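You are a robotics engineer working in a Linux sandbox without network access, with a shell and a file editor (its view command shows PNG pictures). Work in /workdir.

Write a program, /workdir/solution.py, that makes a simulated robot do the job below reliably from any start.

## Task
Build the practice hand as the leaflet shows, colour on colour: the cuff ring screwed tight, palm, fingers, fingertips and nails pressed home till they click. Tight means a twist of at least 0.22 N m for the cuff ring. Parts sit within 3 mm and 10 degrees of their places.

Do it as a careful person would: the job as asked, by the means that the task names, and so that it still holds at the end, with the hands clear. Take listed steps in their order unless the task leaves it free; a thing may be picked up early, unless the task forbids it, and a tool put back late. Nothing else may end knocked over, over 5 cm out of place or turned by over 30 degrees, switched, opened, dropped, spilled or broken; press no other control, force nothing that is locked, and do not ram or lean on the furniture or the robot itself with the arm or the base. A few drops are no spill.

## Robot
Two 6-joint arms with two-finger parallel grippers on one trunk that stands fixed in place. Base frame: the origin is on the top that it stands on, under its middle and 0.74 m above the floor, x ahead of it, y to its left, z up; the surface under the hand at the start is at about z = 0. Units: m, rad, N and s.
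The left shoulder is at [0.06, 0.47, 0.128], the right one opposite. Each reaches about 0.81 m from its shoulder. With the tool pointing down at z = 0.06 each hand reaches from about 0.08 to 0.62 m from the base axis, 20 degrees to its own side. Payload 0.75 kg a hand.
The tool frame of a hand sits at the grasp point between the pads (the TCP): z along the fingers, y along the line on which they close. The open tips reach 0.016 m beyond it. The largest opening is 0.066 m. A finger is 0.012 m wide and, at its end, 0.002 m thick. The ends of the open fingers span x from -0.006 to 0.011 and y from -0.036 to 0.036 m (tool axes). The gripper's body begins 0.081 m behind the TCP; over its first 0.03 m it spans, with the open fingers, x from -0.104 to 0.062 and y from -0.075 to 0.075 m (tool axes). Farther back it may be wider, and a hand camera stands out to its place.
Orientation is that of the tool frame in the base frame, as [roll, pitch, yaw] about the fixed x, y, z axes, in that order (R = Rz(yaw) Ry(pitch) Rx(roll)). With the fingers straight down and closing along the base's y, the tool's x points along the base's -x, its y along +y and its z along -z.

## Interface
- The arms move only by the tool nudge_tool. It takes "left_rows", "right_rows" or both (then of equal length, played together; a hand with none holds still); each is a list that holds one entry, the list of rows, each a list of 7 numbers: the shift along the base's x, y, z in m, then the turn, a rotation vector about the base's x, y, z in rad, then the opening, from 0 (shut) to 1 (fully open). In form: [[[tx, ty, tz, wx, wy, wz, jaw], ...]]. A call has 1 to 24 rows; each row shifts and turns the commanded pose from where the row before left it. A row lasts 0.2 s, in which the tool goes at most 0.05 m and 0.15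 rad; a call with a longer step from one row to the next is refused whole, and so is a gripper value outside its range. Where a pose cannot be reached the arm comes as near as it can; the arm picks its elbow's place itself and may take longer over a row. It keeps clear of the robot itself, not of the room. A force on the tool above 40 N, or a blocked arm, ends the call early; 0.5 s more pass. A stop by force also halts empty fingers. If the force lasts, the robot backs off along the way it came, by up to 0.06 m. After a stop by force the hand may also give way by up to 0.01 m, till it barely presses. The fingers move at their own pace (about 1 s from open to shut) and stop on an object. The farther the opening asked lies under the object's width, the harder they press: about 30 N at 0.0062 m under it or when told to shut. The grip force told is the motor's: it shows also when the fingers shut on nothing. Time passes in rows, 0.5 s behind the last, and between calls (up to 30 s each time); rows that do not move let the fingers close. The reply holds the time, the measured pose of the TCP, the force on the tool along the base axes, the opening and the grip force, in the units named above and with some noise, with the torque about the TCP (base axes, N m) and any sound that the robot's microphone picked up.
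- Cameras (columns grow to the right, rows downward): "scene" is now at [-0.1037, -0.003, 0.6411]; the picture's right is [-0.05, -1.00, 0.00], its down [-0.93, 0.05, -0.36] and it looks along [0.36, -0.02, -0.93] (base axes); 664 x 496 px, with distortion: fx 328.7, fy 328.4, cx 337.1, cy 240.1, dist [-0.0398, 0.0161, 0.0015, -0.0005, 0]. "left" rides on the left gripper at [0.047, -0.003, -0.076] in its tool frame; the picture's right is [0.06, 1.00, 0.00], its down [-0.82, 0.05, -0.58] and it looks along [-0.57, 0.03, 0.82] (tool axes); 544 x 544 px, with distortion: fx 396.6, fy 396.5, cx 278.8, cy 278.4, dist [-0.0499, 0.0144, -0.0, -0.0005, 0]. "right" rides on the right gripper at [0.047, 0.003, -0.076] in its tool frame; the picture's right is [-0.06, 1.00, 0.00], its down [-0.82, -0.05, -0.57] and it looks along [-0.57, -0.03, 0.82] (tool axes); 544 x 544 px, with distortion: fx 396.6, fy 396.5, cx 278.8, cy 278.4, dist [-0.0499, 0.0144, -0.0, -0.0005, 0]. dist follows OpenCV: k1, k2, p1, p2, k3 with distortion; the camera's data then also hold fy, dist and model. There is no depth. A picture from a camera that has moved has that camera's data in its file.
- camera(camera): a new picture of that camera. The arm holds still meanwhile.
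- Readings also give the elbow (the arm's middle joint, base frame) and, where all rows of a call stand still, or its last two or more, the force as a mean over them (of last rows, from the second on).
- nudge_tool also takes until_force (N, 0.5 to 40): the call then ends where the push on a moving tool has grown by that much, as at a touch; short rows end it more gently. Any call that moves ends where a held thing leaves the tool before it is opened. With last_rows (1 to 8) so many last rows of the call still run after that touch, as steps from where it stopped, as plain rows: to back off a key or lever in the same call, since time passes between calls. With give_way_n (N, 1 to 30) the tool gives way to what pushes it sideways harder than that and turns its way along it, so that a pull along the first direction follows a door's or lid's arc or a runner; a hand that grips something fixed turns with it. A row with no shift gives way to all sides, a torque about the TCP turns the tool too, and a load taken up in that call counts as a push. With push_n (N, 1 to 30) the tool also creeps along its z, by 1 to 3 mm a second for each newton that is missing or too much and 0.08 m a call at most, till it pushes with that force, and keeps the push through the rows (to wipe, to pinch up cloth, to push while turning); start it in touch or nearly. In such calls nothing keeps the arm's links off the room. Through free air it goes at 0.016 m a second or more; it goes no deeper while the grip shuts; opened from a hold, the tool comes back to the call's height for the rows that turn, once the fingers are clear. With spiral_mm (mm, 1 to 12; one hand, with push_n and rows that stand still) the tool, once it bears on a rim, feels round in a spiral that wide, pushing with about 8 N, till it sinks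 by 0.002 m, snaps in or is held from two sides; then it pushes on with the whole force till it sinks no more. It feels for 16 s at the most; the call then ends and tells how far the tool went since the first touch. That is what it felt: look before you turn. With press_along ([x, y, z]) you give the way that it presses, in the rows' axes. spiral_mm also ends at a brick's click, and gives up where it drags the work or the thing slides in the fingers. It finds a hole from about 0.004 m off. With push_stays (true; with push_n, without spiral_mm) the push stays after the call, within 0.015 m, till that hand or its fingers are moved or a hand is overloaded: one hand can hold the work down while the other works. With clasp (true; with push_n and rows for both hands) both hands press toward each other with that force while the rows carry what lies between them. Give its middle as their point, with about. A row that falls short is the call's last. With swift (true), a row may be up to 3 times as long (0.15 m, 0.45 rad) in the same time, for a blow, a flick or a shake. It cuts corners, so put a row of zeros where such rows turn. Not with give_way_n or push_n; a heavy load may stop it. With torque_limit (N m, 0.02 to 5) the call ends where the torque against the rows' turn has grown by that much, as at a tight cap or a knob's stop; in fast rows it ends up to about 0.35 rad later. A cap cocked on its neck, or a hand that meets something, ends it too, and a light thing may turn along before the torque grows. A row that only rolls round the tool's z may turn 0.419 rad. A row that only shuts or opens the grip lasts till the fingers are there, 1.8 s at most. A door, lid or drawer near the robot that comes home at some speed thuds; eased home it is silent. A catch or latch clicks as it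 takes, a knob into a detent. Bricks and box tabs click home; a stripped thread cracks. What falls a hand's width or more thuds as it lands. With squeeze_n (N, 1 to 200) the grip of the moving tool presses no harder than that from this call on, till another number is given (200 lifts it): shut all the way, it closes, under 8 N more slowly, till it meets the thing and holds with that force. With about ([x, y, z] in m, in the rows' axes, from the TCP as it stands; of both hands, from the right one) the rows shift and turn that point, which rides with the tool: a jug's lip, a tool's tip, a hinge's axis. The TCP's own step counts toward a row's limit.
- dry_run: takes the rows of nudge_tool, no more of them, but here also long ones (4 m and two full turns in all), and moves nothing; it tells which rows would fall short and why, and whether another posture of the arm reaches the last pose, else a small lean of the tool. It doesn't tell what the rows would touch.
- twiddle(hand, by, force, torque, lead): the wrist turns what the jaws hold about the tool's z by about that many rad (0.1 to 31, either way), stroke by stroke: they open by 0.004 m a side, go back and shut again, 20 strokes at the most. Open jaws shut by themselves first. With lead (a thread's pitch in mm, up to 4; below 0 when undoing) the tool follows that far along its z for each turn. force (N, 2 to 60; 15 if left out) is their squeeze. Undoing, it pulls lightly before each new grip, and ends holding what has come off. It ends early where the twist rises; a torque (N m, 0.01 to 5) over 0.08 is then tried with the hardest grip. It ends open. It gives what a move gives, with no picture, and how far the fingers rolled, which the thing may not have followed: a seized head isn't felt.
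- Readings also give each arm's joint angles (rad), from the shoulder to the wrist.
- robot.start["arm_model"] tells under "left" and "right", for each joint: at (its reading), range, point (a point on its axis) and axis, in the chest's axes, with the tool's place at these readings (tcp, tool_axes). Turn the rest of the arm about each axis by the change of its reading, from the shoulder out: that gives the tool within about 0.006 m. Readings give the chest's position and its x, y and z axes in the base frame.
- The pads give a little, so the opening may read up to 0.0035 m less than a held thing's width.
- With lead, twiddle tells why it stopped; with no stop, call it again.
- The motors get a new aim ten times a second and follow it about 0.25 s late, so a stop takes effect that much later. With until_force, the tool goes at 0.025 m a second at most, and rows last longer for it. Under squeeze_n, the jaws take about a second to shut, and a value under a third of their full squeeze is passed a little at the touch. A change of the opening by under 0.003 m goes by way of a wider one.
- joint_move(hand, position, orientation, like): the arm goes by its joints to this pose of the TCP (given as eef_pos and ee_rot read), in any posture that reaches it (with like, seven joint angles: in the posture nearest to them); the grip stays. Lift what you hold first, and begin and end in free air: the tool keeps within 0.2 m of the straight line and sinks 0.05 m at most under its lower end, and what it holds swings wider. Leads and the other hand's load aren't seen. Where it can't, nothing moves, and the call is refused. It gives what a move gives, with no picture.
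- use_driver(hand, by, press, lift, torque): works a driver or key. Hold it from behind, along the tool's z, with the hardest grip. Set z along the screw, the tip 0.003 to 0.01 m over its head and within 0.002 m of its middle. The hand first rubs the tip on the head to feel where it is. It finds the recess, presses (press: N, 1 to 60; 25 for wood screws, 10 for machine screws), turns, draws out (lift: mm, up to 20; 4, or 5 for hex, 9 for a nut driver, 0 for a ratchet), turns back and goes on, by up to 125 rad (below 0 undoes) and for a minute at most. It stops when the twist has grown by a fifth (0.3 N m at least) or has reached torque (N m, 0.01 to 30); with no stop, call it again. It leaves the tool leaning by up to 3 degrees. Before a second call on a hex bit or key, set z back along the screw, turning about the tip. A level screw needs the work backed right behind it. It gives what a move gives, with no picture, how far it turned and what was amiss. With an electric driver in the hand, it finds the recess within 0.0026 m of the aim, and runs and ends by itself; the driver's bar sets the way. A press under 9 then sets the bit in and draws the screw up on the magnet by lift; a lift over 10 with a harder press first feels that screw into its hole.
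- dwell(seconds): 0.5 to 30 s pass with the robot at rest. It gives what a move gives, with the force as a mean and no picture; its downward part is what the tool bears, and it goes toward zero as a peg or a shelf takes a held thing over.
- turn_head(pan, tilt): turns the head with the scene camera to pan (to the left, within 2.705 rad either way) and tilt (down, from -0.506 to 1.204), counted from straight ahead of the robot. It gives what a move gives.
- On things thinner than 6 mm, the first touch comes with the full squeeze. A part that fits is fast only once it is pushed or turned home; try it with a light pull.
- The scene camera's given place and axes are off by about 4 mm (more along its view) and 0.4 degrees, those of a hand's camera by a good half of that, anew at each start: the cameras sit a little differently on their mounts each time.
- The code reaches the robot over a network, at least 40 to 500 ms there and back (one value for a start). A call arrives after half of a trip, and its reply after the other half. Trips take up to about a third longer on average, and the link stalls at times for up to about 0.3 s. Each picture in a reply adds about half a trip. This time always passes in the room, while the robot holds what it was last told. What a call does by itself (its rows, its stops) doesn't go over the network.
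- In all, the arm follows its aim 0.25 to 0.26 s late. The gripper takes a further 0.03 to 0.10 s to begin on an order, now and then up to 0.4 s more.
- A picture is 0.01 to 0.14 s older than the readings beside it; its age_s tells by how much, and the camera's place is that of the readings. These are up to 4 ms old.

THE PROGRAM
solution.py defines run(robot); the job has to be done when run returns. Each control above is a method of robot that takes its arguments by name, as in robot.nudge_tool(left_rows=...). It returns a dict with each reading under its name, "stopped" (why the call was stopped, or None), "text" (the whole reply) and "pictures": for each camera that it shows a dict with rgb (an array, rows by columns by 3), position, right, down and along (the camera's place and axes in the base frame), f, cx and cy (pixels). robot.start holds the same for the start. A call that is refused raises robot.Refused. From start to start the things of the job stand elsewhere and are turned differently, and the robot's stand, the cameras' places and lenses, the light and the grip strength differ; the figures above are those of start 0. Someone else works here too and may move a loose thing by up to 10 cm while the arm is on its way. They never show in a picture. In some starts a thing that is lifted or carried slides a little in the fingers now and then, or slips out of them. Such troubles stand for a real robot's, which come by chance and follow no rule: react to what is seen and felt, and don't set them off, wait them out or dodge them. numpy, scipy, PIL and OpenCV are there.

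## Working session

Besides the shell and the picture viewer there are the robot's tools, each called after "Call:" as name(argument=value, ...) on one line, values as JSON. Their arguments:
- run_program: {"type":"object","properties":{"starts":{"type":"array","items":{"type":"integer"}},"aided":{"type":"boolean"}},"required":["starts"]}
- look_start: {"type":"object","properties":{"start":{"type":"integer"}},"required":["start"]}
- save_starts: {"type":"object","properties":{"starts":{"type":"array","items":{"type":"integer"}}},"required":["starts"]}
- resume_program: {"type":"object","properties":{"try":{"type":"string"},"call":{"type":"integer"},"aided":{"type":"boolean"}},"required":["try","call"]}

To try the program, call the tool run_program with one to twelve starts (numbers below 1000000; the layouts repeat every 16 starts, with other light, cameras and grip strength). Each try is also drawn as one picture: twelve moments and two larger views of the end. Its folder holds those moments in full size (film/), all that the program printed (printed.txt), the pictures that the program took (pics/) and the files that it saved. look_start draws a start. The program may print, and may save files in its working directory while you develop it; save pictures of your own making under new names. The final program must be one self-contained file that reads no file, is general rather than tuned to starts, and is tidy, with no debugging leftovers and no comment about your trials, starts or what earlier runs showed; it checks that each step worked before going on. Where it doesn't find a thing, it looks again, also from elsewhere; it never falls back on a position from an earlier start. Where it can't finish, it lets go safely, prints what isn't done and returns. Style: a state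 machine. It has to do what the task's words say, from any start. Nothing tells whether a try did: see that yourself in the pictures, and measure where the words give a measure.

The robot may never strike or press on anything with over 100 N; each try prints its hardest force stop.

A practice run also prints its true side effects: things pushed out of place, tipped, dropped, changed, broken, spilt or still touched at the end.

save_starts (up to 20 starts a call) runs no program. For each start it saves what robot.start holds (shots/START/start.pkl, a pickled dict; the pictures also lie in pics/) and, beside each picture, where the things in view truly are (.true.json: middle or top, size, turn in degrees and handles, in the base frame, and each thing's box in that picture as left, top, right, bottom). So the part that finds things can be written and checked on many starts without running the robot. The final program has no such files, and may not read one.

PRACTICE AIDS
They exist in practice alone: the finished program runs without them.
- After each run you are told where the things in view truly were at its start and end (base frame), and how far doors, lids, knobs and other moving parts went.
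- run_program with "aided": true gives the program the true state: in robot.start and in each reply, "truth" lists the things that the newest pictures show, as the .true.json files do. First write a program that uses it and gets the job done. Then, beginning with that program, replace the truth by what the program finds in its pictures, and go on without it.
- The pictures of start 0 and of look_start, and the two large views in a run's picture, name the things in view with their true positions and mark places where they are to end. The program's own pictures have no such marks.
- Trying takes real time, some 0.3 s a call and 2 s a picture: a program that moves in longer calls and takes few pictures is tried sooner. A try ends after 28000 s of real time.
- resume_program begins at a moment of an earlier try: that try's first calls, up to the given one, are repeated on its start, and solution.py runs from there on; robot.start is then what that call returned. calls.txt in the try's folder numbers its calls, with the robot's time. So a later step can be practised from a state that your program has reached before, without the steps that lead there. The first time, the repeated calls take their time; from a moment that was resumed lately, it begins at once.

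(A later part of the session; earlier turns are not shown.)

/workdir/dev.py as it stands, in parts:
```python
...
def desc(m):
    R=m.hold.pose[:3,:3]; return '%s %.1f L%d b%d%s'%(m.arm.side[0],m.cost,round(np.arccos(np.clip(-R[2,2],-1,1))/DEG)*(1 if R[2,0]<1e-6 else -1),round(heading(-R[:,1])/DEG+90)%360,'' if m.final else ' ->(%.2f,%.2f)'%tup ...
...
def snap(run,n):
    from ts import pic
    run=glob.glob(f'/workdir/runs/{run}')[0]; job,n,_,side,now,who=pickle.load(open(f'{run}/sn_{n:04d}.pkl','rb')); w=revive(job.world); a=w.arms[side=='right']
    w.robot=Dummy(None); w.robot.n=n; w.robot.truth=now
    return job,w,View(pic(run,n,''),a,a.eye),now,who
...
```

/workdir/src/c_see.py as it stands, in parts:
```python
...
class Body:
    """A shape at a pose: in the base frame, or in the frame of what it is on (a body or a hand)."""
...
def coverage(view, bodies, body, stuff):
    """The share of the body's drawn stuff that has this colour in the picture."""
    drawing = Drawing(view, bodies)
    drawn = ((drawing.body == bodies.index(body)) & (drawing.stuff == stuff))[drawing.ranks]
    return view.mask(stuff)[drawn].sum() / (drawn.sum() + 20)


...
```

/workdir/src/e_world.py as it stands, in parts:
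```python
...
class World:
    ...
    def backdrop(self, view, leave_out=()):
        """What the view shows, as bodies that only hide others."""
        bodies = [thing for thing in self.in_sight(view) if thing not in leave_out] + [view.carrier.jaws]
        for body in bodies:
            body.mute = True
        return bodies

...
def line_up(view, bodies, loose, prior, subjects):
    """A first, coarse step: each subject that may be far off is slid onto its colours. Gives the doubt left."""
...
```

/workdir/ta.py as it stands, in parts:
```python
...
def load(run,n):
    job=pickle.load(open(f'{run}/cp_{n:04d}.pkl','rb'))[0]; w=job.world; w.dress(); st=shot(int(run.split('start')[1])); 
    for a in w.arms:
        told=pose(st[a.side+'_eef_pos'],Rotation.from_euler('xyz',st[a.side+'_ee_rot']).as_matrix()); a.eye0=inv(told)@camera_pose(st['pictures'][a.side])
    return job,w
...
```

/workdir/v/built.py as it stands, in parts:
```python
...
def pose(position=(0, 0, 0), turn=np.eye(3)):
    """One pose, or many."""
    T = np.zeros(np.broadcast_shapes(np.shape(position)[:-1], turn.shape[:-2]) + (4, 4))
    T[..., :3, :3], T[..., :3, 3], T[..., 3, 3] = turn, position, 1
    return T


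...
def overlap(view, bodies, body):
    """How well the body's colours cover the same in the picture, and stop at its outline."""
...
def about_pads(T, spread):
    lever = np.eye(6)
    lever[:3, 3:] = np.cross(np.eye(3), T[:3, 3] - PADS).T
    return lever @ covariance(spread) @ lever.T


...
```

```bash
cd /workdir; python3 lg.py 032_start4 660 850 -v | grep "lower\|press\|heard\|APPROACH\|draw_out" | cut -c1-120; python3 lg.py 032_start6 787 810 -v | grep "lower\|press\|heard\|APPROACH\|draw_out\|settle" | cut -c1-120;  python3 lg.py 032_start15 830 845 -v | grep "lower\|press\|heard\|APPROACH\|draw_out\|settle" | cut -c1-120
```

```text
    lower 676 off [0.2,0.5,4.7,0.5,0,0.2] F [3,6,7] w1.7
    press 678 off [0,-1.1,2.8,0.4,-0.1,-0.2] F [3,4,9] w1.7
   [679 nudge_tool] heard: snap
    press 685 off [-2.4,-2.9,-1.8,-0.4,1,-0.4] F [1,-2,15] w2
#690 APPROACH the blue nail r 0.4 L24 b0
    lower 715 off [0.6,1.3,3.6,0.7,-0.2,0.1] F [2,7,5] w2
    press 717 off [0.2,0.8,0.9,0.9,1.2,-0.4] F [2,5,9] w2
   [719 nudge_tool] heard: snap
    press 722 off [-3.6,-1.7,-4,0.8,5,-1.1] F [7,1,17] w2
#727 APPROACH the green nail r 0.5 L24 b0
    lower 755 off [0.7,-0.2,3.2,0.9,-0.1,-0.2] F [1,8,7] w2.3
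    press 757 off [0.6,-0.7,1.4,0.8,1.1,-0.5] F [4,1,5] w2.3
   [759 nudge_tool] heard: snap
    press 760 off [-3.4,-2.5,-3.9,0.4,3.3,-0.5] F [6,2,12] w2.3
#765 APPROACH the yellow nail r 0.4 L24 b0
    lower 787 off [0.5,-0.5,2.9,0.7,-0.2,-0.2] F [0,8,6] w2.6
    press 789 off [-7.9,-1.8,-1.9,0.3,2,0.2] F [1,6,8] w2.6
   [790 nudge_tool] heard: snap
    draw_out 792 off [-8.3,-1.1,16.3,0.1,2,0.2] F [0,-9,-4] w2.6
    lower 801 off [1.8,-0.7,5.7,0.5,-0.4,0] F [-1,-4,6] w2.6
    press 803 off [-4.3,0.5,4.6,1,1.4,0] F [-1,3,19] w2.6
    press 804 off [-10.2,0.2,3.3,1,2.7,0.4] F [-2,3,21] w2.6
    draw_out 806 off [-9.3,-0.3,13.8,0.2,2.3,0.6] F [-1,-8,-4] w2.6
    lower 814 off [0.7,-1.2,4.5,0.7,-0.1,0] F [0,8,5] w2.6
    press 816 off [-4.4,-1.8,3.1,0.6,1.1,0] F [0,5,8] w2.6
    press 818 off [-9.3,-3.4,1.3,0.1,2.2,0.3] F [-1,-2,6] w2.6
    draw_out 820 off [-7.6,-5.3,16.2,-0.4,1.8,0.2] F [0,-9,-5] w2.6
    lower 826 off [1.7,-0.3,3.9,1,0.1,-0.3] F [1,9,7] w2.6
    press 828 off [-1.8,-1.6,3.2,0.7,1,-0.1] F [0,7,10] w2.6
    press 830 off [-6.4,-2.4,2.4,0.6,2.1,0.1] F [1,5,13] w2.6
    draw_out 832 off [-6.1,-1.6,17.5,0.5,2,0] F [-2,-8,-5] w2.6
    lower 841 off [-0.4,0.7,0.1,0.4,-0.1,-0.2] F [2,8,5] w2.6
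    press 845 off [-2,-3.5,-0.7,0,0.2,-0.1] F [0,2,5] w2.6
    draw_out 847 off [-1.8,-1.9,11.9,0,0,0] F [-2,-8,-6] w2.6
    settle 793 [-0.4,-0.1,0.4]
    lower 795 off [0.2,0.5,4.5,0.6,-0.6,0.1] F [0,7,6] w3.2
    press 797 off [-1.7,0.4,2.5,1.1,0,-0.1] F [2,6,7] w3.2
    press 799 off [-7.4,0.8,-1.2,1.8,2.1,-0.3] F [3,-1,5] w3.2
    settle 842 [0,0.4,-0.7]
    lower 844 off [0,0.4,6.9,1,0,-0.3] F [3,7,6] w2.7
```

```bash
cd /workdir; cat > t.py <<'EOF'
from dev import *
import dev
rows=[]
for run in sorted(glob.glob('runs/033_*'))[int(sys.argv[1])::2]:
    for f in sorted(glob.glob(run+'/sn_*.pkl')):
        n=int(f[-8:-4]); job,_,_,side,now,who=pickle.load(open(f,'rb')); a=job.world.arms[side=='right']
        if a.held is None: prev=None; continue
        if not(who in('lift','carry_') or prev!='aim'): continue
        prev=who
        job,w,view,now,who=snap(run[5:],n); t=view.carrier.held; h=job.handling
        lean=int(desc(h.move).split()[2][1:])
        around=w.backdrop(view,[t]); across=np.array([0,1.,0])
        def tried(shift,turn,spread,reaches):
            body=Body(t.shape,pose(PADS+shift,rot(turn*DEG))@pose(-PADS)@t.T,t.on)
            loose,prior=[t.on,body],block_diag(1e-12*np.eye(6),about_pads(body.T,spread)); starts=[t.on.T,body.T]
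            line_up(view,around+[body],loose,prior,[body]); fit(view,around+[body],loose,prior,reaches,starts)
            return body.match,body.seen,overlap(view,around+[body],body),coverage(view,around+[body],body,PAINT[t.colour]),gap(body.T,t.T)*U
        z=np.zeros(3); a0=tried(z,z,np.array([.001,.0015,.001,3*DEG,2*DEG,4*DEG]),(8,6,4,3,2,2))
        al=[tried(-d*t.T[:3,2],x*across,np.array([.0015,.001,.0015,4*DEG,4*DEG,5*DEG]),(8,6,4,3,2,2)) for d in (0,.004,.008) for x in (-10,0,10)]
        b=max(al,key=lambda r:r[0]+r[2])
        print(run[9:],n,t.name,'L%d'%lean,who,'w%.1f'%(view.carrier.width*1e3),'m%.2f n%d o%.2f c%.2f'%a0[:4],a0[4].round().astype(int),'| m%.2f n%d o%.2f c%.2f'%b[:4],b[4].round().astype(int),'gain %.2f'%(b[0]+b[2]-a0[0]-a0[2]),flush=True)
EOF
(python3 t.py 0 > v/a0.txt &  python3 t.py 1 > v/a1.txt; wait); cat v/a0.txt v/a1.txt | grep -v " L-12\| L0 " | sed 's/  */ /g; s/ nail//; s/start//' | awk '{print}' | sort -t'g' -k9 | awk '{if ($NF>0.07 || NR%5==0) print}' | cut -c1-140
```

```text
1 220 blue L32 aim w2.2 m0.57 n121 o0.60 c0.85 [ 0 0 0 -1 0 -3] | m0.64 n122 o0.62 c0.85 [ 0 0 3 0 3 -1] gain 0.09
1 355 red L16 lift w3.1 m0.76 n104 o0.73 c0.83 [-1 2 0 -2 -1 3] | m0.73 n92 o0.76 c0.83 [-2 2 5 -3 4 1] gain -0.00
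1 85 red L8 carry_ w3.1 m0.48 n112 o0.55 c0.78 [ 0 -1 0 2 0 1] | m0.34 n66 o0.70 c0.76 [ 1 -1 9 1 -6 1] gain 0.01
1 87 red L8 carry_ w3.1 m0.76 n98 o0.74 c0.85 [ 0 0 0 -1 0 1] | m0.81 n86 o0.77 c0.85 [-1 0 3 -1 4 0] gain 0.08
10 182 yellow L32 carry_ w2.3 m0.69 n128 o0.67 c0.68 [ 0 0 0 0 1 -1] | m0.73 n122 o0.66 c0.68 [0 0 3 0 4 0] gain 0.03
10 243 blue L24 carry_ w2.0 m0.68 n100 o0.63 c0.85 [ 0 0 0 0 0 -1] | m0.76 n93 o0.64 c0.84 [0 0 2 1 3 1] gain 0.09
10 245 blue L24 carry_ w2.0 m0.72 n100 o0.68 c0.83 [0 0 0 0 0 0] | m0.76 n92 o0.73 c0.84 [-1 0 5 1 3 2] gain 0.08
10 248 blue L24 aim w2.0 m0.66 n100 o0.68 c0.84 [0 0 0 0 0 0] | m0.70 n97 o0.74 c0.84 [-1 0 6 1 2 3] gain 0.10
10 280 red L8 lift w2.6 m0.55 n113 o0.70 c0.72 [ 0 -2 0 1 0 2] | m0.64 n105 o0.73 c0.74 [-2 -2 8 3 1 3] gain 0.12
10 282 red L8 carry_ w2.6 m0.25 n64 o0.65 c0.64 [ 0 0 0 0 0 -1] | m0.54 n59 o0.64 c0.64 [ 0 0 0 1 -1 -3] gain 0.28
10 286 red L8 aim w2.6 m0.63 n106 o0.71 c0.78 [ 0 0 0 1 0 -1] | m0.64 n109 o0.72 c0.79 [-2 -1 8 1 2 2] gain 0.02
10 87 red L8 lift w2.6 m0.70 n113 o0.72 c0.80 [ 1 1 1 -2 0 -1] | m0.76 n99 o0.73 c0.81 [-1 1 7 -2 4 -2] gain 0.08
10 89 red L8 carry_ w2.6 m0.27 n79 o0.78 c0.80 [1 0 0 0 1 1] | m0.37 n88 o0.78 c0.80 [1 0 0 0 2 0] gain 0.11
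10 91 red L8 carry_ w2.6 m0.72 n115 o0.72 c0.86 [ 0 0 0 -1 0 2] | m0.76 n94 o0.77 c0.88 [-2 0 7 -2 2 -1] gain 0.10
13 100 red L8 aim w2.8 m0.74 n111 o0.72 c0.83 [0 0 0 0 0 0] | m0.75 n101 o0.73 c0.83 [0 0 2 0 2 0] gain 0.02
13 139 purple L16 carry_ w1.8 m0.72 n74 o0.51 c0.76 [ 0 1 0 -2 0 2] | m0.82 n84 o0.53 c0.86 [ -4 0 8 0 -11 2] gain 0.13
13 141 purple L16 carry_ w1.8 m0.78 n106 o0.73 c0.79 [ 0 0 0 1 1 -1] | m0.82 n94 o0.76 c0.83 [-1 0 7 2 2 1] gain 0.08
13 172 blue L24 lift w3.8 m0.35 n126 o0.68 c0.85 [-1 -4 0 5 -1 2] | m0.43 n118 o0.71 c0.90 [-5 -4 8 7 -8 2] gain 0.11
13 176 blue L24 carry_ w3.8 m0.70 n114 o0.68 c0.83 [0 0 0 0 0 1] | m0.76 n105 o0.73 c0.85 [-1 0 6 1 2 2] gain 0.11
13 233 red L8 carry_ w2.1 m0.61 n61 o0.40 c0.81 [ 1 3 0 -2 1 -2] | m0.75 n53 o0.44 c0.87 [ 1 4 8 -3 0 0] gain 0.19
13 237 red L8 aim w2.1 m0.64 n106 o0.67 c0.77 [0 0 0 0 0 0] | m0.72 n102 o0.69 c0.79 [-2 0 8 0 2 3] gain 0.10
13 98 red L8 carry_ w2.8 m0.77 n106 o0.76 c0.83 [ 0 0 0 -1 1 0] | m0.79 n96 o0.79 c0.86 [-2 0 7 -1 3 -2] gain 0.05
5 258 purple L16 carry_ w2.6 m0.60 n105 o0.63 c0.82 [0 0 0 0 0 3] | m0.68 n92 o0.66 c0.84 [-2 0 7 -1 2 0] gain 0.11
5 287 yellow L32 lift w3.0 m0.73 n136 o0.70 c0.74 [ 0 -1 0 1 0 0] | m0.71 n133 o0.75 c0.77 [-1 -1 3 1 -1 0] gain 0.03
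5 289 yellow L32 carry_ w1.3 m0.35 n111 o0.32 c0.85 [2 0 0 6 1 4] | m0.79 n126 o0.82 c0.88 [10 -1 -1 10 15 6] gain 0.94
5 291 yellow L32 carry_ w1.3 m0.31 n137 o0.43 c0.91 [2 1 0 1 1 8] | m0.78 n123 o0.81 c0.91 [ 9 -1 -1 10 14 7] gain 0.85
5 293 yellow L32 aim w1.0 m0.45 n109 o0.44 c0.90 [2 0 0 6 2 8] | m0.76 n121 o0.83 c0.90 [ 9 -1 -1 9 15 7] gain 0.70
5 349 blue L24 carry_ w2.3 m0.65 n104 o0.62 c0.87 [ 0 0 0 0 -1 0] | m0.68 n97 o0.63 c0.88 [-1 0 3 1 2 0] gain 0.04
5 351 blue L24 carry_ w2.3 m0.68 n108 o0.64 c0.82 [0 0 0 0 0 0] | m0.73 n93 o0.67 c0.83 [-1 0 6 1 3 2] gain 0.09
5 385 red L40 carry_ w3.6 m0.74 n135 o0.76 c0.89 [0 0 0 0 0 1] | m0.74 n132 o0.78 c0.91 [-1 0 2 1 -2 1] gain 0.03
5 93 red L8 carry_ w3.6 m0.58 n85 o0.64 c0.76 [ 0 0 0 -1 0 1] | m0.64 n76 o0.68 c0.78 [-2 0 7 -1 3 -2] gain 0.09
5 95 red L8 aim w3.3 m0.55 n94 o0.66 c0.85 [ 2 1 0 -2 2 2] | m0.64 n86 o0.68 c0.85 [ 1 1 4 -3 5 0] gain 0.12
7 119 red L8 lift w3.2 m0.65 n101 o0.67 c0.78 [ 0 2 0 -2 0 0] | m0.70 n93 o0.70 c0.80 [-2 2 7 -3 2 -2] gain 0.09
7 121 red L8 carry_ w3.2 m0.60 n97 o0.63 c0.77 [ 0 0 0 0 0 -1] | m0.65 n95 o0.78 c0.81 [-1 0 4 -1 -1 -1] gain 0.21
7 123 red L8 carry_ w3.2 m0.74 n98 o0.77 c0.87 [0 0 0 0 0 1] | m0.78 n89 o0.81 c0.90 [-2 0 7 -1 2 -2] gain 0.08
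7 161 purple L16 lift w2.0 m0.58 n93 o0.58 c0.77 [ 0 1 0 -2 0 1] | m0.59 n91 o0.62 c0.81 [-1 1 4 -3 -2 0] gain 0.05
7 243 yellow L32 carry_ w2.3 m0.71 n131 o0.66 c0.79 [0 0 0 0 0 0] | m0.74 n137 o0.68 c0.82 [-1 0 3 0 -2 0] gain 0.03
7 277 blue L24 carry_ w2.6 m0.73 n99 o0.73 c0.80 [-1 0 0 1 -1 -1] | m0.73 n102 o0.72 c0.80 [-1 0 -1 1 -1 -1] gain -0.00
7 466 red L16 lift w2.6 m0.73 n114 o0.78 c0.84 [ 0 -2 1 3 -1 -1] | m0.76 n113 o0.78 c0.85 [-2 -2 8 3 1 1] gain 0.03
7 470 red L16 carry_ w2.6 m0.71 n119 o0.77 c0.81 [ 0 0 0 1 0 -1] | m0.75 n111 o0.81 c0.84 [-2 0 7 1 1 2] gain 0.08
8 166 purple L16 carry_ w1.9 m0.81 n97 o0.67 c0.80 [ 0 0 0 0 -1 1] | m0.82 n93 o0.69 c0.81 [-1 0 3 0 2 0] gain 0.02
8 203 yellow L32 carry_ w2.2 m0.75 n109 o0.74 c0.81 [ 0 1 0 -3 0 1] | m0.77 n105 o0.76 c0.81 [-1 1 3 -4 -1 -1] gain 0.04
8 264 blue L24 lift w1.9 m0.52 n108 o0.67 c0.88 [ 2 -2 0 6 2 0] | m0.55 n98 o0.73 c0.88 [ 0 -2 6 8 0 4] gain 0.09
8 271 blue L24 aim w1.9 m0.46 n103 o0.69 c0.86 [ 0 0 0 0 0 -1] | m0.53 n105 o0.72 c0.88 [-2 0 5 1 -7 0] gain 0.10
8 80 red L8 lift w3.1 m0.71 n94 o0.64 c0.78 [ 0 1 0 -1 0 0] | m0.74 n93 o0.69 c0.82 [-1 1 4 -2 -1 -1] gain 0.08
```

```bash
cd /workdir; ls; wc -l src/*.py; cat head.txt; cat build.py
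```

```text
__pycache__
an.py
ba.pkl
ba2.py
build.py
dev.py
dim.json
dim0.py
ed.py
ex_nail.py
head.txt
leaflets.pkl
lg.py
lib0.py
lv.py
mont.py
old
ov.py
pics
rec.py
runs
shots
size_head.txt
solution.py
src
st.py
start0
t.py
t2.py
ta.py
th.py
tp.py
tpalm.py
ts.py
v
    96 src/a_geo.py
   246 src/b_shape.py
   308 src/c_see.py
   307 src/d_arm.py
   236 src/e_world.py
   239 src/f_space.py
   359 src/g_plan.py
   270 src/h_find.py
    83 src/i_move.py
   241 src/j_survey.py
   340 src/k_work.py
   201 src/l_job.py
  2926 total
"""Builds the practice hand: wrist, cuff ring, palm, fingers, fingertips and nails, colour on colour.

The parts are found by fitting models of their shapes to the pictures. One filter holds their poses
together with the arms' own errors, so every look also calibrates the arm that takes it. The job
itself is the state machine Job at the end of this file.
"""
"""build.py [out]: joins the src pieces into one file"""
import glob,json,sys,ast,builtins,textwrap
def text():
    D=json.load(open('/workdir/dim.json')); lines=[]
    for k,v in D.items():
        s=json.dumps(v).replace('-0.0,','0.0,').replace('[[','[(').replace(']]',')]').replace('], [','),\0(')
        s=s if '(' in s else '('+s[1:-1]+')'
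        w=textwrap.wrap(('"%s": %s,'%(k,s)).replace(' ','\1').replace('\0',' '),116,subsequent_indent=' '*(len(k)+5),break_on_hyphens=False)
        lines+=['    '+x.replace('\1',' ') for x in w]
    size=open('/workdir/size_head.txt').read()+'DIM = {\n'+'\n'.join(lines)+'\n}\n'
    P=[open(f).read() for f in sorted(glob.glob('/workdir/src/[a-z]_*.py'))]
    return open('/workdir/head.txt').read()+'\n\n'.join([P[0],size]+P[1:])
if __name__=='__main__':
    s=text(); t=ast.parse(s)
    N=[n for n in ast.walk(t)]
    defined={n.id for n in N if isinstance(n,ast.Name) and not isinstance(n.ctx,ast.Load)}|{n.name for n in N if isinstance(n,(ast.FunctionDef,ast.ClassDef,ast.ExceptHandler))}|{n.arg for n in N if isinstance(n,ast.arg)}|{a.asname or a.name for n in N if isinstance(n,(ast.Import,ast.ImportFrom)) for a in n.names}
    used={n.id for n in N if isinstance(n,ast.Name) and isinstance(n.ctx,ast.Load)}; attrs={n.attr for n in N if isinstance(n,ast.Attribute) and isinstance(n.ctx,ast.Load)}
    print('undefined',used-defined-set(dir(builtins))); print('unused',defined-used-attrs-{'_'})
    print('set only',{n.attr for n in N if isinstance(n,ast.Attribute) and not isinstance(n.ctx,ast.Load)}-attrs)
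    own={n.attr for n in N if isinstance(n,ast.Attribute) and not isinstance(n.ctx,ast.Load)}|defined
    print('attrs?',{n.attr for n in N if isinstance(n,ast.Attribute) and n.attr not in own and isinstance(n.value,ast.Name) and n.value.id in('self','arm','world','thing','handling','planner','holds','space')})
    print(len(s.split('\n')),'lines; long:',sum(len(l)>125 for l in s.split('\n')))
    open(sys.argv[1] if len(sys.argv)>1 else '/workdir/v/built.py','w').write(s)
```

```bash
cd /workdir; cat src/a_geo.py src/b_shape.py
```

```text
import re
from collections import Counter, namedtuple
from enum import Enum
from functools import lru_cache

import cv2
import numpy as np
from scipy.linalg import block_diag
from scipy.sparse.csgraph import dijkstra
from scipy.spatial import ConvexHull
from scipy.spatial.transform import Rotation

MM = 0.001
DEG = np.pi / 180
UP = np.array([0.0, 0.0, 1.0])


# ---------------------------------------------------------------- geometry

def rot(vector):
    return cv2.Rodrigues(np.asarray(vector, float))[0]


def rotvec(matrix):
    return Rotation.from_matrix(matrix).as_rotvec()


def rot_about(axis, angle):
    i, j = (axis + 1) % 3, (axis + 2) % 3
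    R = np.zeros(np.shape(angle) + (3, 3))
    R[..., axis, axis] = 1
    R[..., i, i] = R[..., j, j] = np.cos(angle)
    R[..., j, i], R[..., i, j] = np.sin(angle), -np.sin(angle)
    return R


def rot_x(angle):
    return rot_about(0, angle)


def rot_y(angle):
    return rot_about(1, angle)


def rot_z(angle):
    return rot_about(2, angle)


def pose(position=(0, 0, 0), turn=np.eye(3)):
    """One pose, or many."""
    T = np.zeros(np.broadcast_shapes(np.shape(position)[:-1], turn.shape[:-2]) + (4, 4))
    T[..., :3, :3], T[..., :3, 3], T[..., 3, 3] = turn, position, 1
    return T


def inv(T):
    return pose(-T[:3, :3].T @ T[:3, 3], T[:3, :3].T)


def carry(T, points):
    points = np.asarray(points, float)
    return points @ np.swapaxes(T[..., :3, :3], -1, -2) + (T[:3, 3] if T.ndim == 2 else T[..., None, :3, 3])


def shifted(T, by):
    return pose(T[..., :3, 3] + by, T[..., :3, :3])


def nudged(T, step):
    """T shifted by step[:3] and turned by step[3:] about its own origin."""
    return pose(T[:3, 3] + step[:3], rot(step[3:]) @ T[:3, :3])


def gap(A, B):
    """The step that takes B to A."""
    return np.r_[A[:3, 3] - B[:3, 3], rotvec(A[:3, :3] @ B[:3, :3].T)]


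def norm(v):
    return np.linalg.norm(v, axis=-1)


def wrap(a):
    return (a + np.pi) % (2 * np.pi) - np.pi


def heading(v):
    return np.arctan2(v[1], v[0])


def level(a):
    return np.array([np.cos(a), np.sin(a), 0.0])


def tilt_of(T):
    return np.arccos(np.clip(T[2, 2], -1, 1))
# ---------------------------------------------------------------- shapes of the parts (mm)
# A part's frame: origin under its socket, z up, the thumb toward -x, the nails toward -y.

ANY, SKIN, WHITE, DARK, METAL, HOLE, RED, YELLOW, GREEN, BLUE, PURPLE, GOLD, JAW = range(13)
COLOURS = ("red", "yellow", "green", "blue", "purple")
PAINT = dict(zip(COLOURS, (RED, YELLOW, GREEN, BLUE, PURPLE)))


class Shape:
    """A stack of convex slabs and flat faces. Pieces of one surface have no edge between them.
    For keeping clear of it there are coarser blocks: middle, half sizes and the corners' radius."""

    def __init__(self):
        self.chunks, self.pieces, self.blocks, self.count, self.surfaces = [], [], [], 0, 0

    def block(self, rings, rounded):
        first = 0
        for k in range(1, len(rings)):
            if k == len(rings) - 1 or abs(rings[k][0, 2] - rings[first][0, 2]) >= 14:
                points = np.concatenate(rings[first:k + 1]) * MM
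                half = np.ptp(points, axis=0) / 2
                self.blocks.append(np.r_[points.min(0) + half, half, half[:2].min() * rounded])
                first = k

    def surface(self):
        self.surfaces += 1
        return self.surfaces

    def add(self, points, stuff, surface=None, normal=(0, 0, 0), height=None, trust=1.0, ahead=0.0):
        points = np.asarray(points, float) * MM
        height = points[:, 2].mean() if height is None else height * MM
        self.chunks.append(points)
        self.pieces.append((self.count, self.count + len(points), stuff,
                            surface or self.surface(), height, trust, ahead * MM, *normal))
        self.count += len(points)

    def loft(self, rings, stuff, cap=None, trust=1.0):
        surface = self.surface()
        self.block(rings, 1)
        for low, high in zip(rings, rings[1:]):
            self.add(np.r_[low, high], stuff, surface, trust=trust)
        if cap is not None:
            self.add(rings[-1], cap, normal=UP, trust=trust)

    def prism(self, rings, stuff, trust=1.0):
        """A loft of few corners (counterclockwise), with an edge round every face."""
        self.block(rings, 0)
        for low, high in zip(rings, rings[1:]):
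            for a in range(len(low)):
                quad = np.array([low[a - 1], low[a], high[a], high[a - 1]])
                self.add(quad, stuff, normal=np.cross(quad[1] - quad[0], quad[3] - quad[0]),
                         height=rings[-1][0, 2], trust=trust)
        self.add(rings[-1], stuff, normal=UP, trust=trust)

    def peg(self, x, y, z, size):
        wide, narrow, deep, high, bevel = size
        self.prism([key(x, y, z, wide, narrow, deep), key(x, y, z + high - bevel, wide, narrow, deep),
                    key(x, y, z + high, wide - 2.4 * bevel, narrow - 1.6 * bevel, deep - 2 * bevel)], WHITE)

    def socket(self, rim, stuff, size):
        self.add(rim, stuff, normal=-UP)
        self.add(key(0, 0, -0.02, size[0] + 2, size[1] + 1.6, size[2] + 1.6), ANY, normal=-UP, trust=0.5)

    def done(self):
        self.points = np.concatenate(self.chunks)
        table = np.array(self.pieces, float)
        self.start, self.end, self.stuff, self.surface_of = table[:, :4].T.astype(int)
        (self.height, self.trust, self.ahead), self.normal = table[:, 4:7].T, table[:, 7:]
        self.low, self.high = self.points.min(0), self.points.max(0)
        self.middle = (self.low + self.high) / 2
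        self.blocks = np.array(self.blocks)
        return self


def oval(z, rx, ry=None, x=0.0, y=0.0, corners=40):
    a = np.arange(corners) * 2 * np.pi / corners
    swell = 1 + (np.pi / corners) ** 2 / 3
    ry = rx if ry is None else ry
    return np.c_[x + swell * rx * np.cos(a), y + swell * ry * np.sin(a), np.full(corners, z)]


def key(x, y, z, wide, narrow, deep):
    return np.array([[x - wide / 2, y - deep / 2, z], [x + wide / 2, y - deep / 2, z],
                     [x + narrow / 2, y + deep / 2, z], [x - narrow / 2, y + deep / 2, z]])


def box(x, y, z, wide, deep):
    return key(x, y, z, wide, wide, deep)


def base_shape(covered):
    radius, high, boss, top = DIM["base"]
    s = Shape()
    s.loft([oval(0, radius, corners=90), oval(high, radius, corners=90)], DARK, DARK)
    s.loft([oval(high, boss), oval(top, boss)], ANY, trust=0.1)
    s.add(oval(top, boss, corners=60), METAL, normal=UP)
    if "wrist" not in covered:
        s.peg(0, 0, top, DIM["base peg"])
    return s.done()


def wrist_shape(covered):
    flange, thick, rx0, ry0, rx1, ry1, rx2, ry2, top = DIM["wrist"]
    s = Shape()
    s.loft([oval(0, flange), oval(thick, flange)], SKIN, SKIN)
    s.socket(oval(0, flange), SKIN, DIM["base peg"])
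    at = np.linspace(0, 1, 7)
    rx, ry = (np.polyval(np.polyfit([0, 0.5, 1], r, 2), at) for r in ((rx0, rx1, rx2), (ry0, ry1, ry2)))
    s.loft([oval(thick + (top - thick) * t, a, b) for t, a, b in zip(at, rx, ry)], SKIN, SKIN)
    if not covered:
        s.peg(0, 0, top, DIM["wrist peg"])
    return s.done()


def ring_shape(covered):
    grip, grip_high, outer, inner, high = DIM["ring"]
    s = Shape()
    s.loft([oval(0, grip, corners=60), oval(grip_high, grip, corners=60),
            oval(high, outer, corners=60)], GOLD, GOLD)
    s.add(oval(high + 0.02, inner, corners=60), ANY, normal=UP)
    return s.done()


def palm_shape(covered):
    s = Shape()
    for limb in ("palm body", "palm thumb"):
        rings = [oval(z, (x1 - x0) / 2, ry, (x0 + x1) / 2) for z, x0, x1, ry in DIM[limb]]
        s.loft(rings, SKIN, trust=0.08)
        if limb == "palm body":
            s.socket(rings[0], SKIN, DIM["wrist peg"])
    for colour in COLOURS:
        x, z, radius = DIM[colour + " stub"]
        band = z - DIM["band"][0]
        s.loft([oval(band - d, radius, x=x) for d in (8, 4, 0)], SKIN, trust=0.1)
        s.loft([oval(band, radius, x=x), oval(z, radius, x=x)], PAINT[colour], PAINT[colour])
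        if colour + " finger" not in covered:
            s.peg(x, 0, z, DIM["peg"])
    return s.done()


def finger_shape(colour, covered):
    foot, head, bend, top = DIM[colour + " finger"]
    band = DIM["band"][1]
    s = Shape()
    s.loft([oval(0, foot), oval(band, foot)], PAINT[colour])
    s.socket(oval(0, foot), PAINT[colour], DIM["peg"])
    rings = [oval(band, foot)]
    for t, wide, share, deep in DIM["finger profile"]:
        radius = foot + (head - foot) * t
        rings.append(oval(band + (top - band) * t, radius * wide, radius * deep, bend * share))
    s.loft(rings + [oval(top, head, x=bend)], SKIN, SKIN)
    if not covered:
        s.peg(bend, 0, top, DIM["peg"])
    return s.done()


def tip_shape(colour, covered):
    foot, radius, shelf, top, cut, slot = DIM[colour + " tip"]
    band = DIM["band"][1]
    dome, belly, slot_wide, slot_deep = DIM["tip"]
    s = Shape()
    s.loft([oval(0, foot), oval(band, foot)], PAINT[colour])
    s.socket(oval(0, foot), PAINT[colour], DIM["peg"])
    rings = [oval(band + (shelf - band) * t, foot + (radius - foot) * t + belly * 4 * t * (1 - t))
             for t in np.linspace(0, 1, 6)]
    surface, flat = s.surface(), s.surface()
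    s.block([rings[0], rings[-1]], 1)
    for low, high in zip(rings, rings[1:]):
        s.add(np.r_[low, high], SKIN, surface)
    s.add(rings[-1], SKIN, normal=UP)
    if not covered:
        s.add(box(0, -slot, shelf + 0.02, slot_wide, slot_deep), HOLE, normal=UP)
    neck = top - dome * radius
    steps = [(shelf, radius), ((shelf + neck) / 2, radius)]
    steps += [(neck + dome * radius * np.sin(a), radius * np.cos(a)) for a in np.arange(0, 85, 12) * DEG]
    rings = [np.maximum(oval(z, r), [-99, -cut, 0]) for z, r in steps]
    s.block(rings[:4], 0.8)
    s.block(rings[3:], 1)
    chords = [box(0, -cut, z, 2 * np.sqrt(max(r * r - cut * cut, 0)), 0) for z, r in steps]
    for k in range(len(steps) - 1):
        s.add(np.r_[rings[k], rings[k + 1], chords[k], chords[k + 1]], SKIN, surface)
        if k < 8:
            s.add(np.r_[chords[k], chords[k + 1]], SKIN, flat, normal=(0, -1, 0),
                  height=(steps[k][0] + steps[k + 1][0]) / 2 + 0.01)
    return s.done()


def nail_shape(colour, covered):
    """Its origin is the middle of the tab's root."""
    wide, front = DIM[colour + " nail"]
    back, curve = DIM["nail"]
    s = Shape()
    if not covered:
        tab_wide, deep, long, bevel = DIM["tab"]
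        s.prism([box(0, 0, -long, tab_wide - 2 * bevel, deep - 0.6), box(0, 0, bevel - long, tab_wide, deep),
                 box(0, 0, 0, tab_wide, deep)], SKIN)

    def arc(z, half, y):
        x = np.linspace(-1, 1, 9) * half
        return np.c_[x, y - front + x * x / (curve * wide), np.full(9, z)]

    arcs = [arc(z, share * wide / 2, y) for z, share, y in DIM["nail profile"]]
    shell, skin = s.surface(), s.surface()
    s.block([arcs[0], np.concatenate(arcs)], 0.5)
    for low, high in zip(arcs, arcs[1:]):
        s.add(np.r_[low, high, low + (0, 0.8, 0), high + (0, 0.8, 0)], PAINT[colour], shell)
    backing = np.concatenate([box(0, back - 0.7, z, share * wide, 1.4) for z, share in DIM["backing"]])
    for side in (-1, 1):
        s.add(backing, SKIN, skin, normal=(0, side, 0), trust=0.7, ahead=8 * side)
    return s.done()


def board_shape(nails):
    long, wide, high = DIM["board"]
    s = Shape()
    s.prism([box(0, 0, z, long, wide - 2.7 * nails) for z in (0, high)], DARK, trust=0.25)
    if nails:
        pitch, row, top = DIM["nail board"]
        block_wide, block_deep, aside, slot_wide, slot_deep = DIM["nail block"]
        for k in range(-2, 3):
            s.prism([box(k * pitch, row + aside, z, block_wide, block_deep) for z in (high, top)], WHITE)
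            s.add(box(k * pitch, row, top + 0.02, slot_wide, slot_deep), HOLE, normal=UP)
        s.peg(*DIM["palm peg"][:2], high, DIM["palm peg"][2:])
    else:
        pitch, row = DIM["finger board"]
        for k in range(-2, 3):
            for y in (-row, row):
                s.peg(k * pitch, y, high, DIM["board peg"])
    return s.done()


def leaflet_shape():
    wide, high, lean = DIM["leaflet"]
    s = Shape()
    s.prism([box(0, 4, z, wide, 8) for z in (0, high)], WHITE, trust=0)
    return s.done()


def jaws_shape(width):
    """Both gripper fingers in the tool's frame."""
    s = Shape()
    for side in (-1, 1):
        rings = [np.array([[x, side * (width / MM / 2 + y), z] for x in (x0, x1) for y in (inner, outer)])
                 for z, x0, x1, inner, outer in DIM["jaw"]]
        s.loft(rings, JAW)
    return s.done()
```

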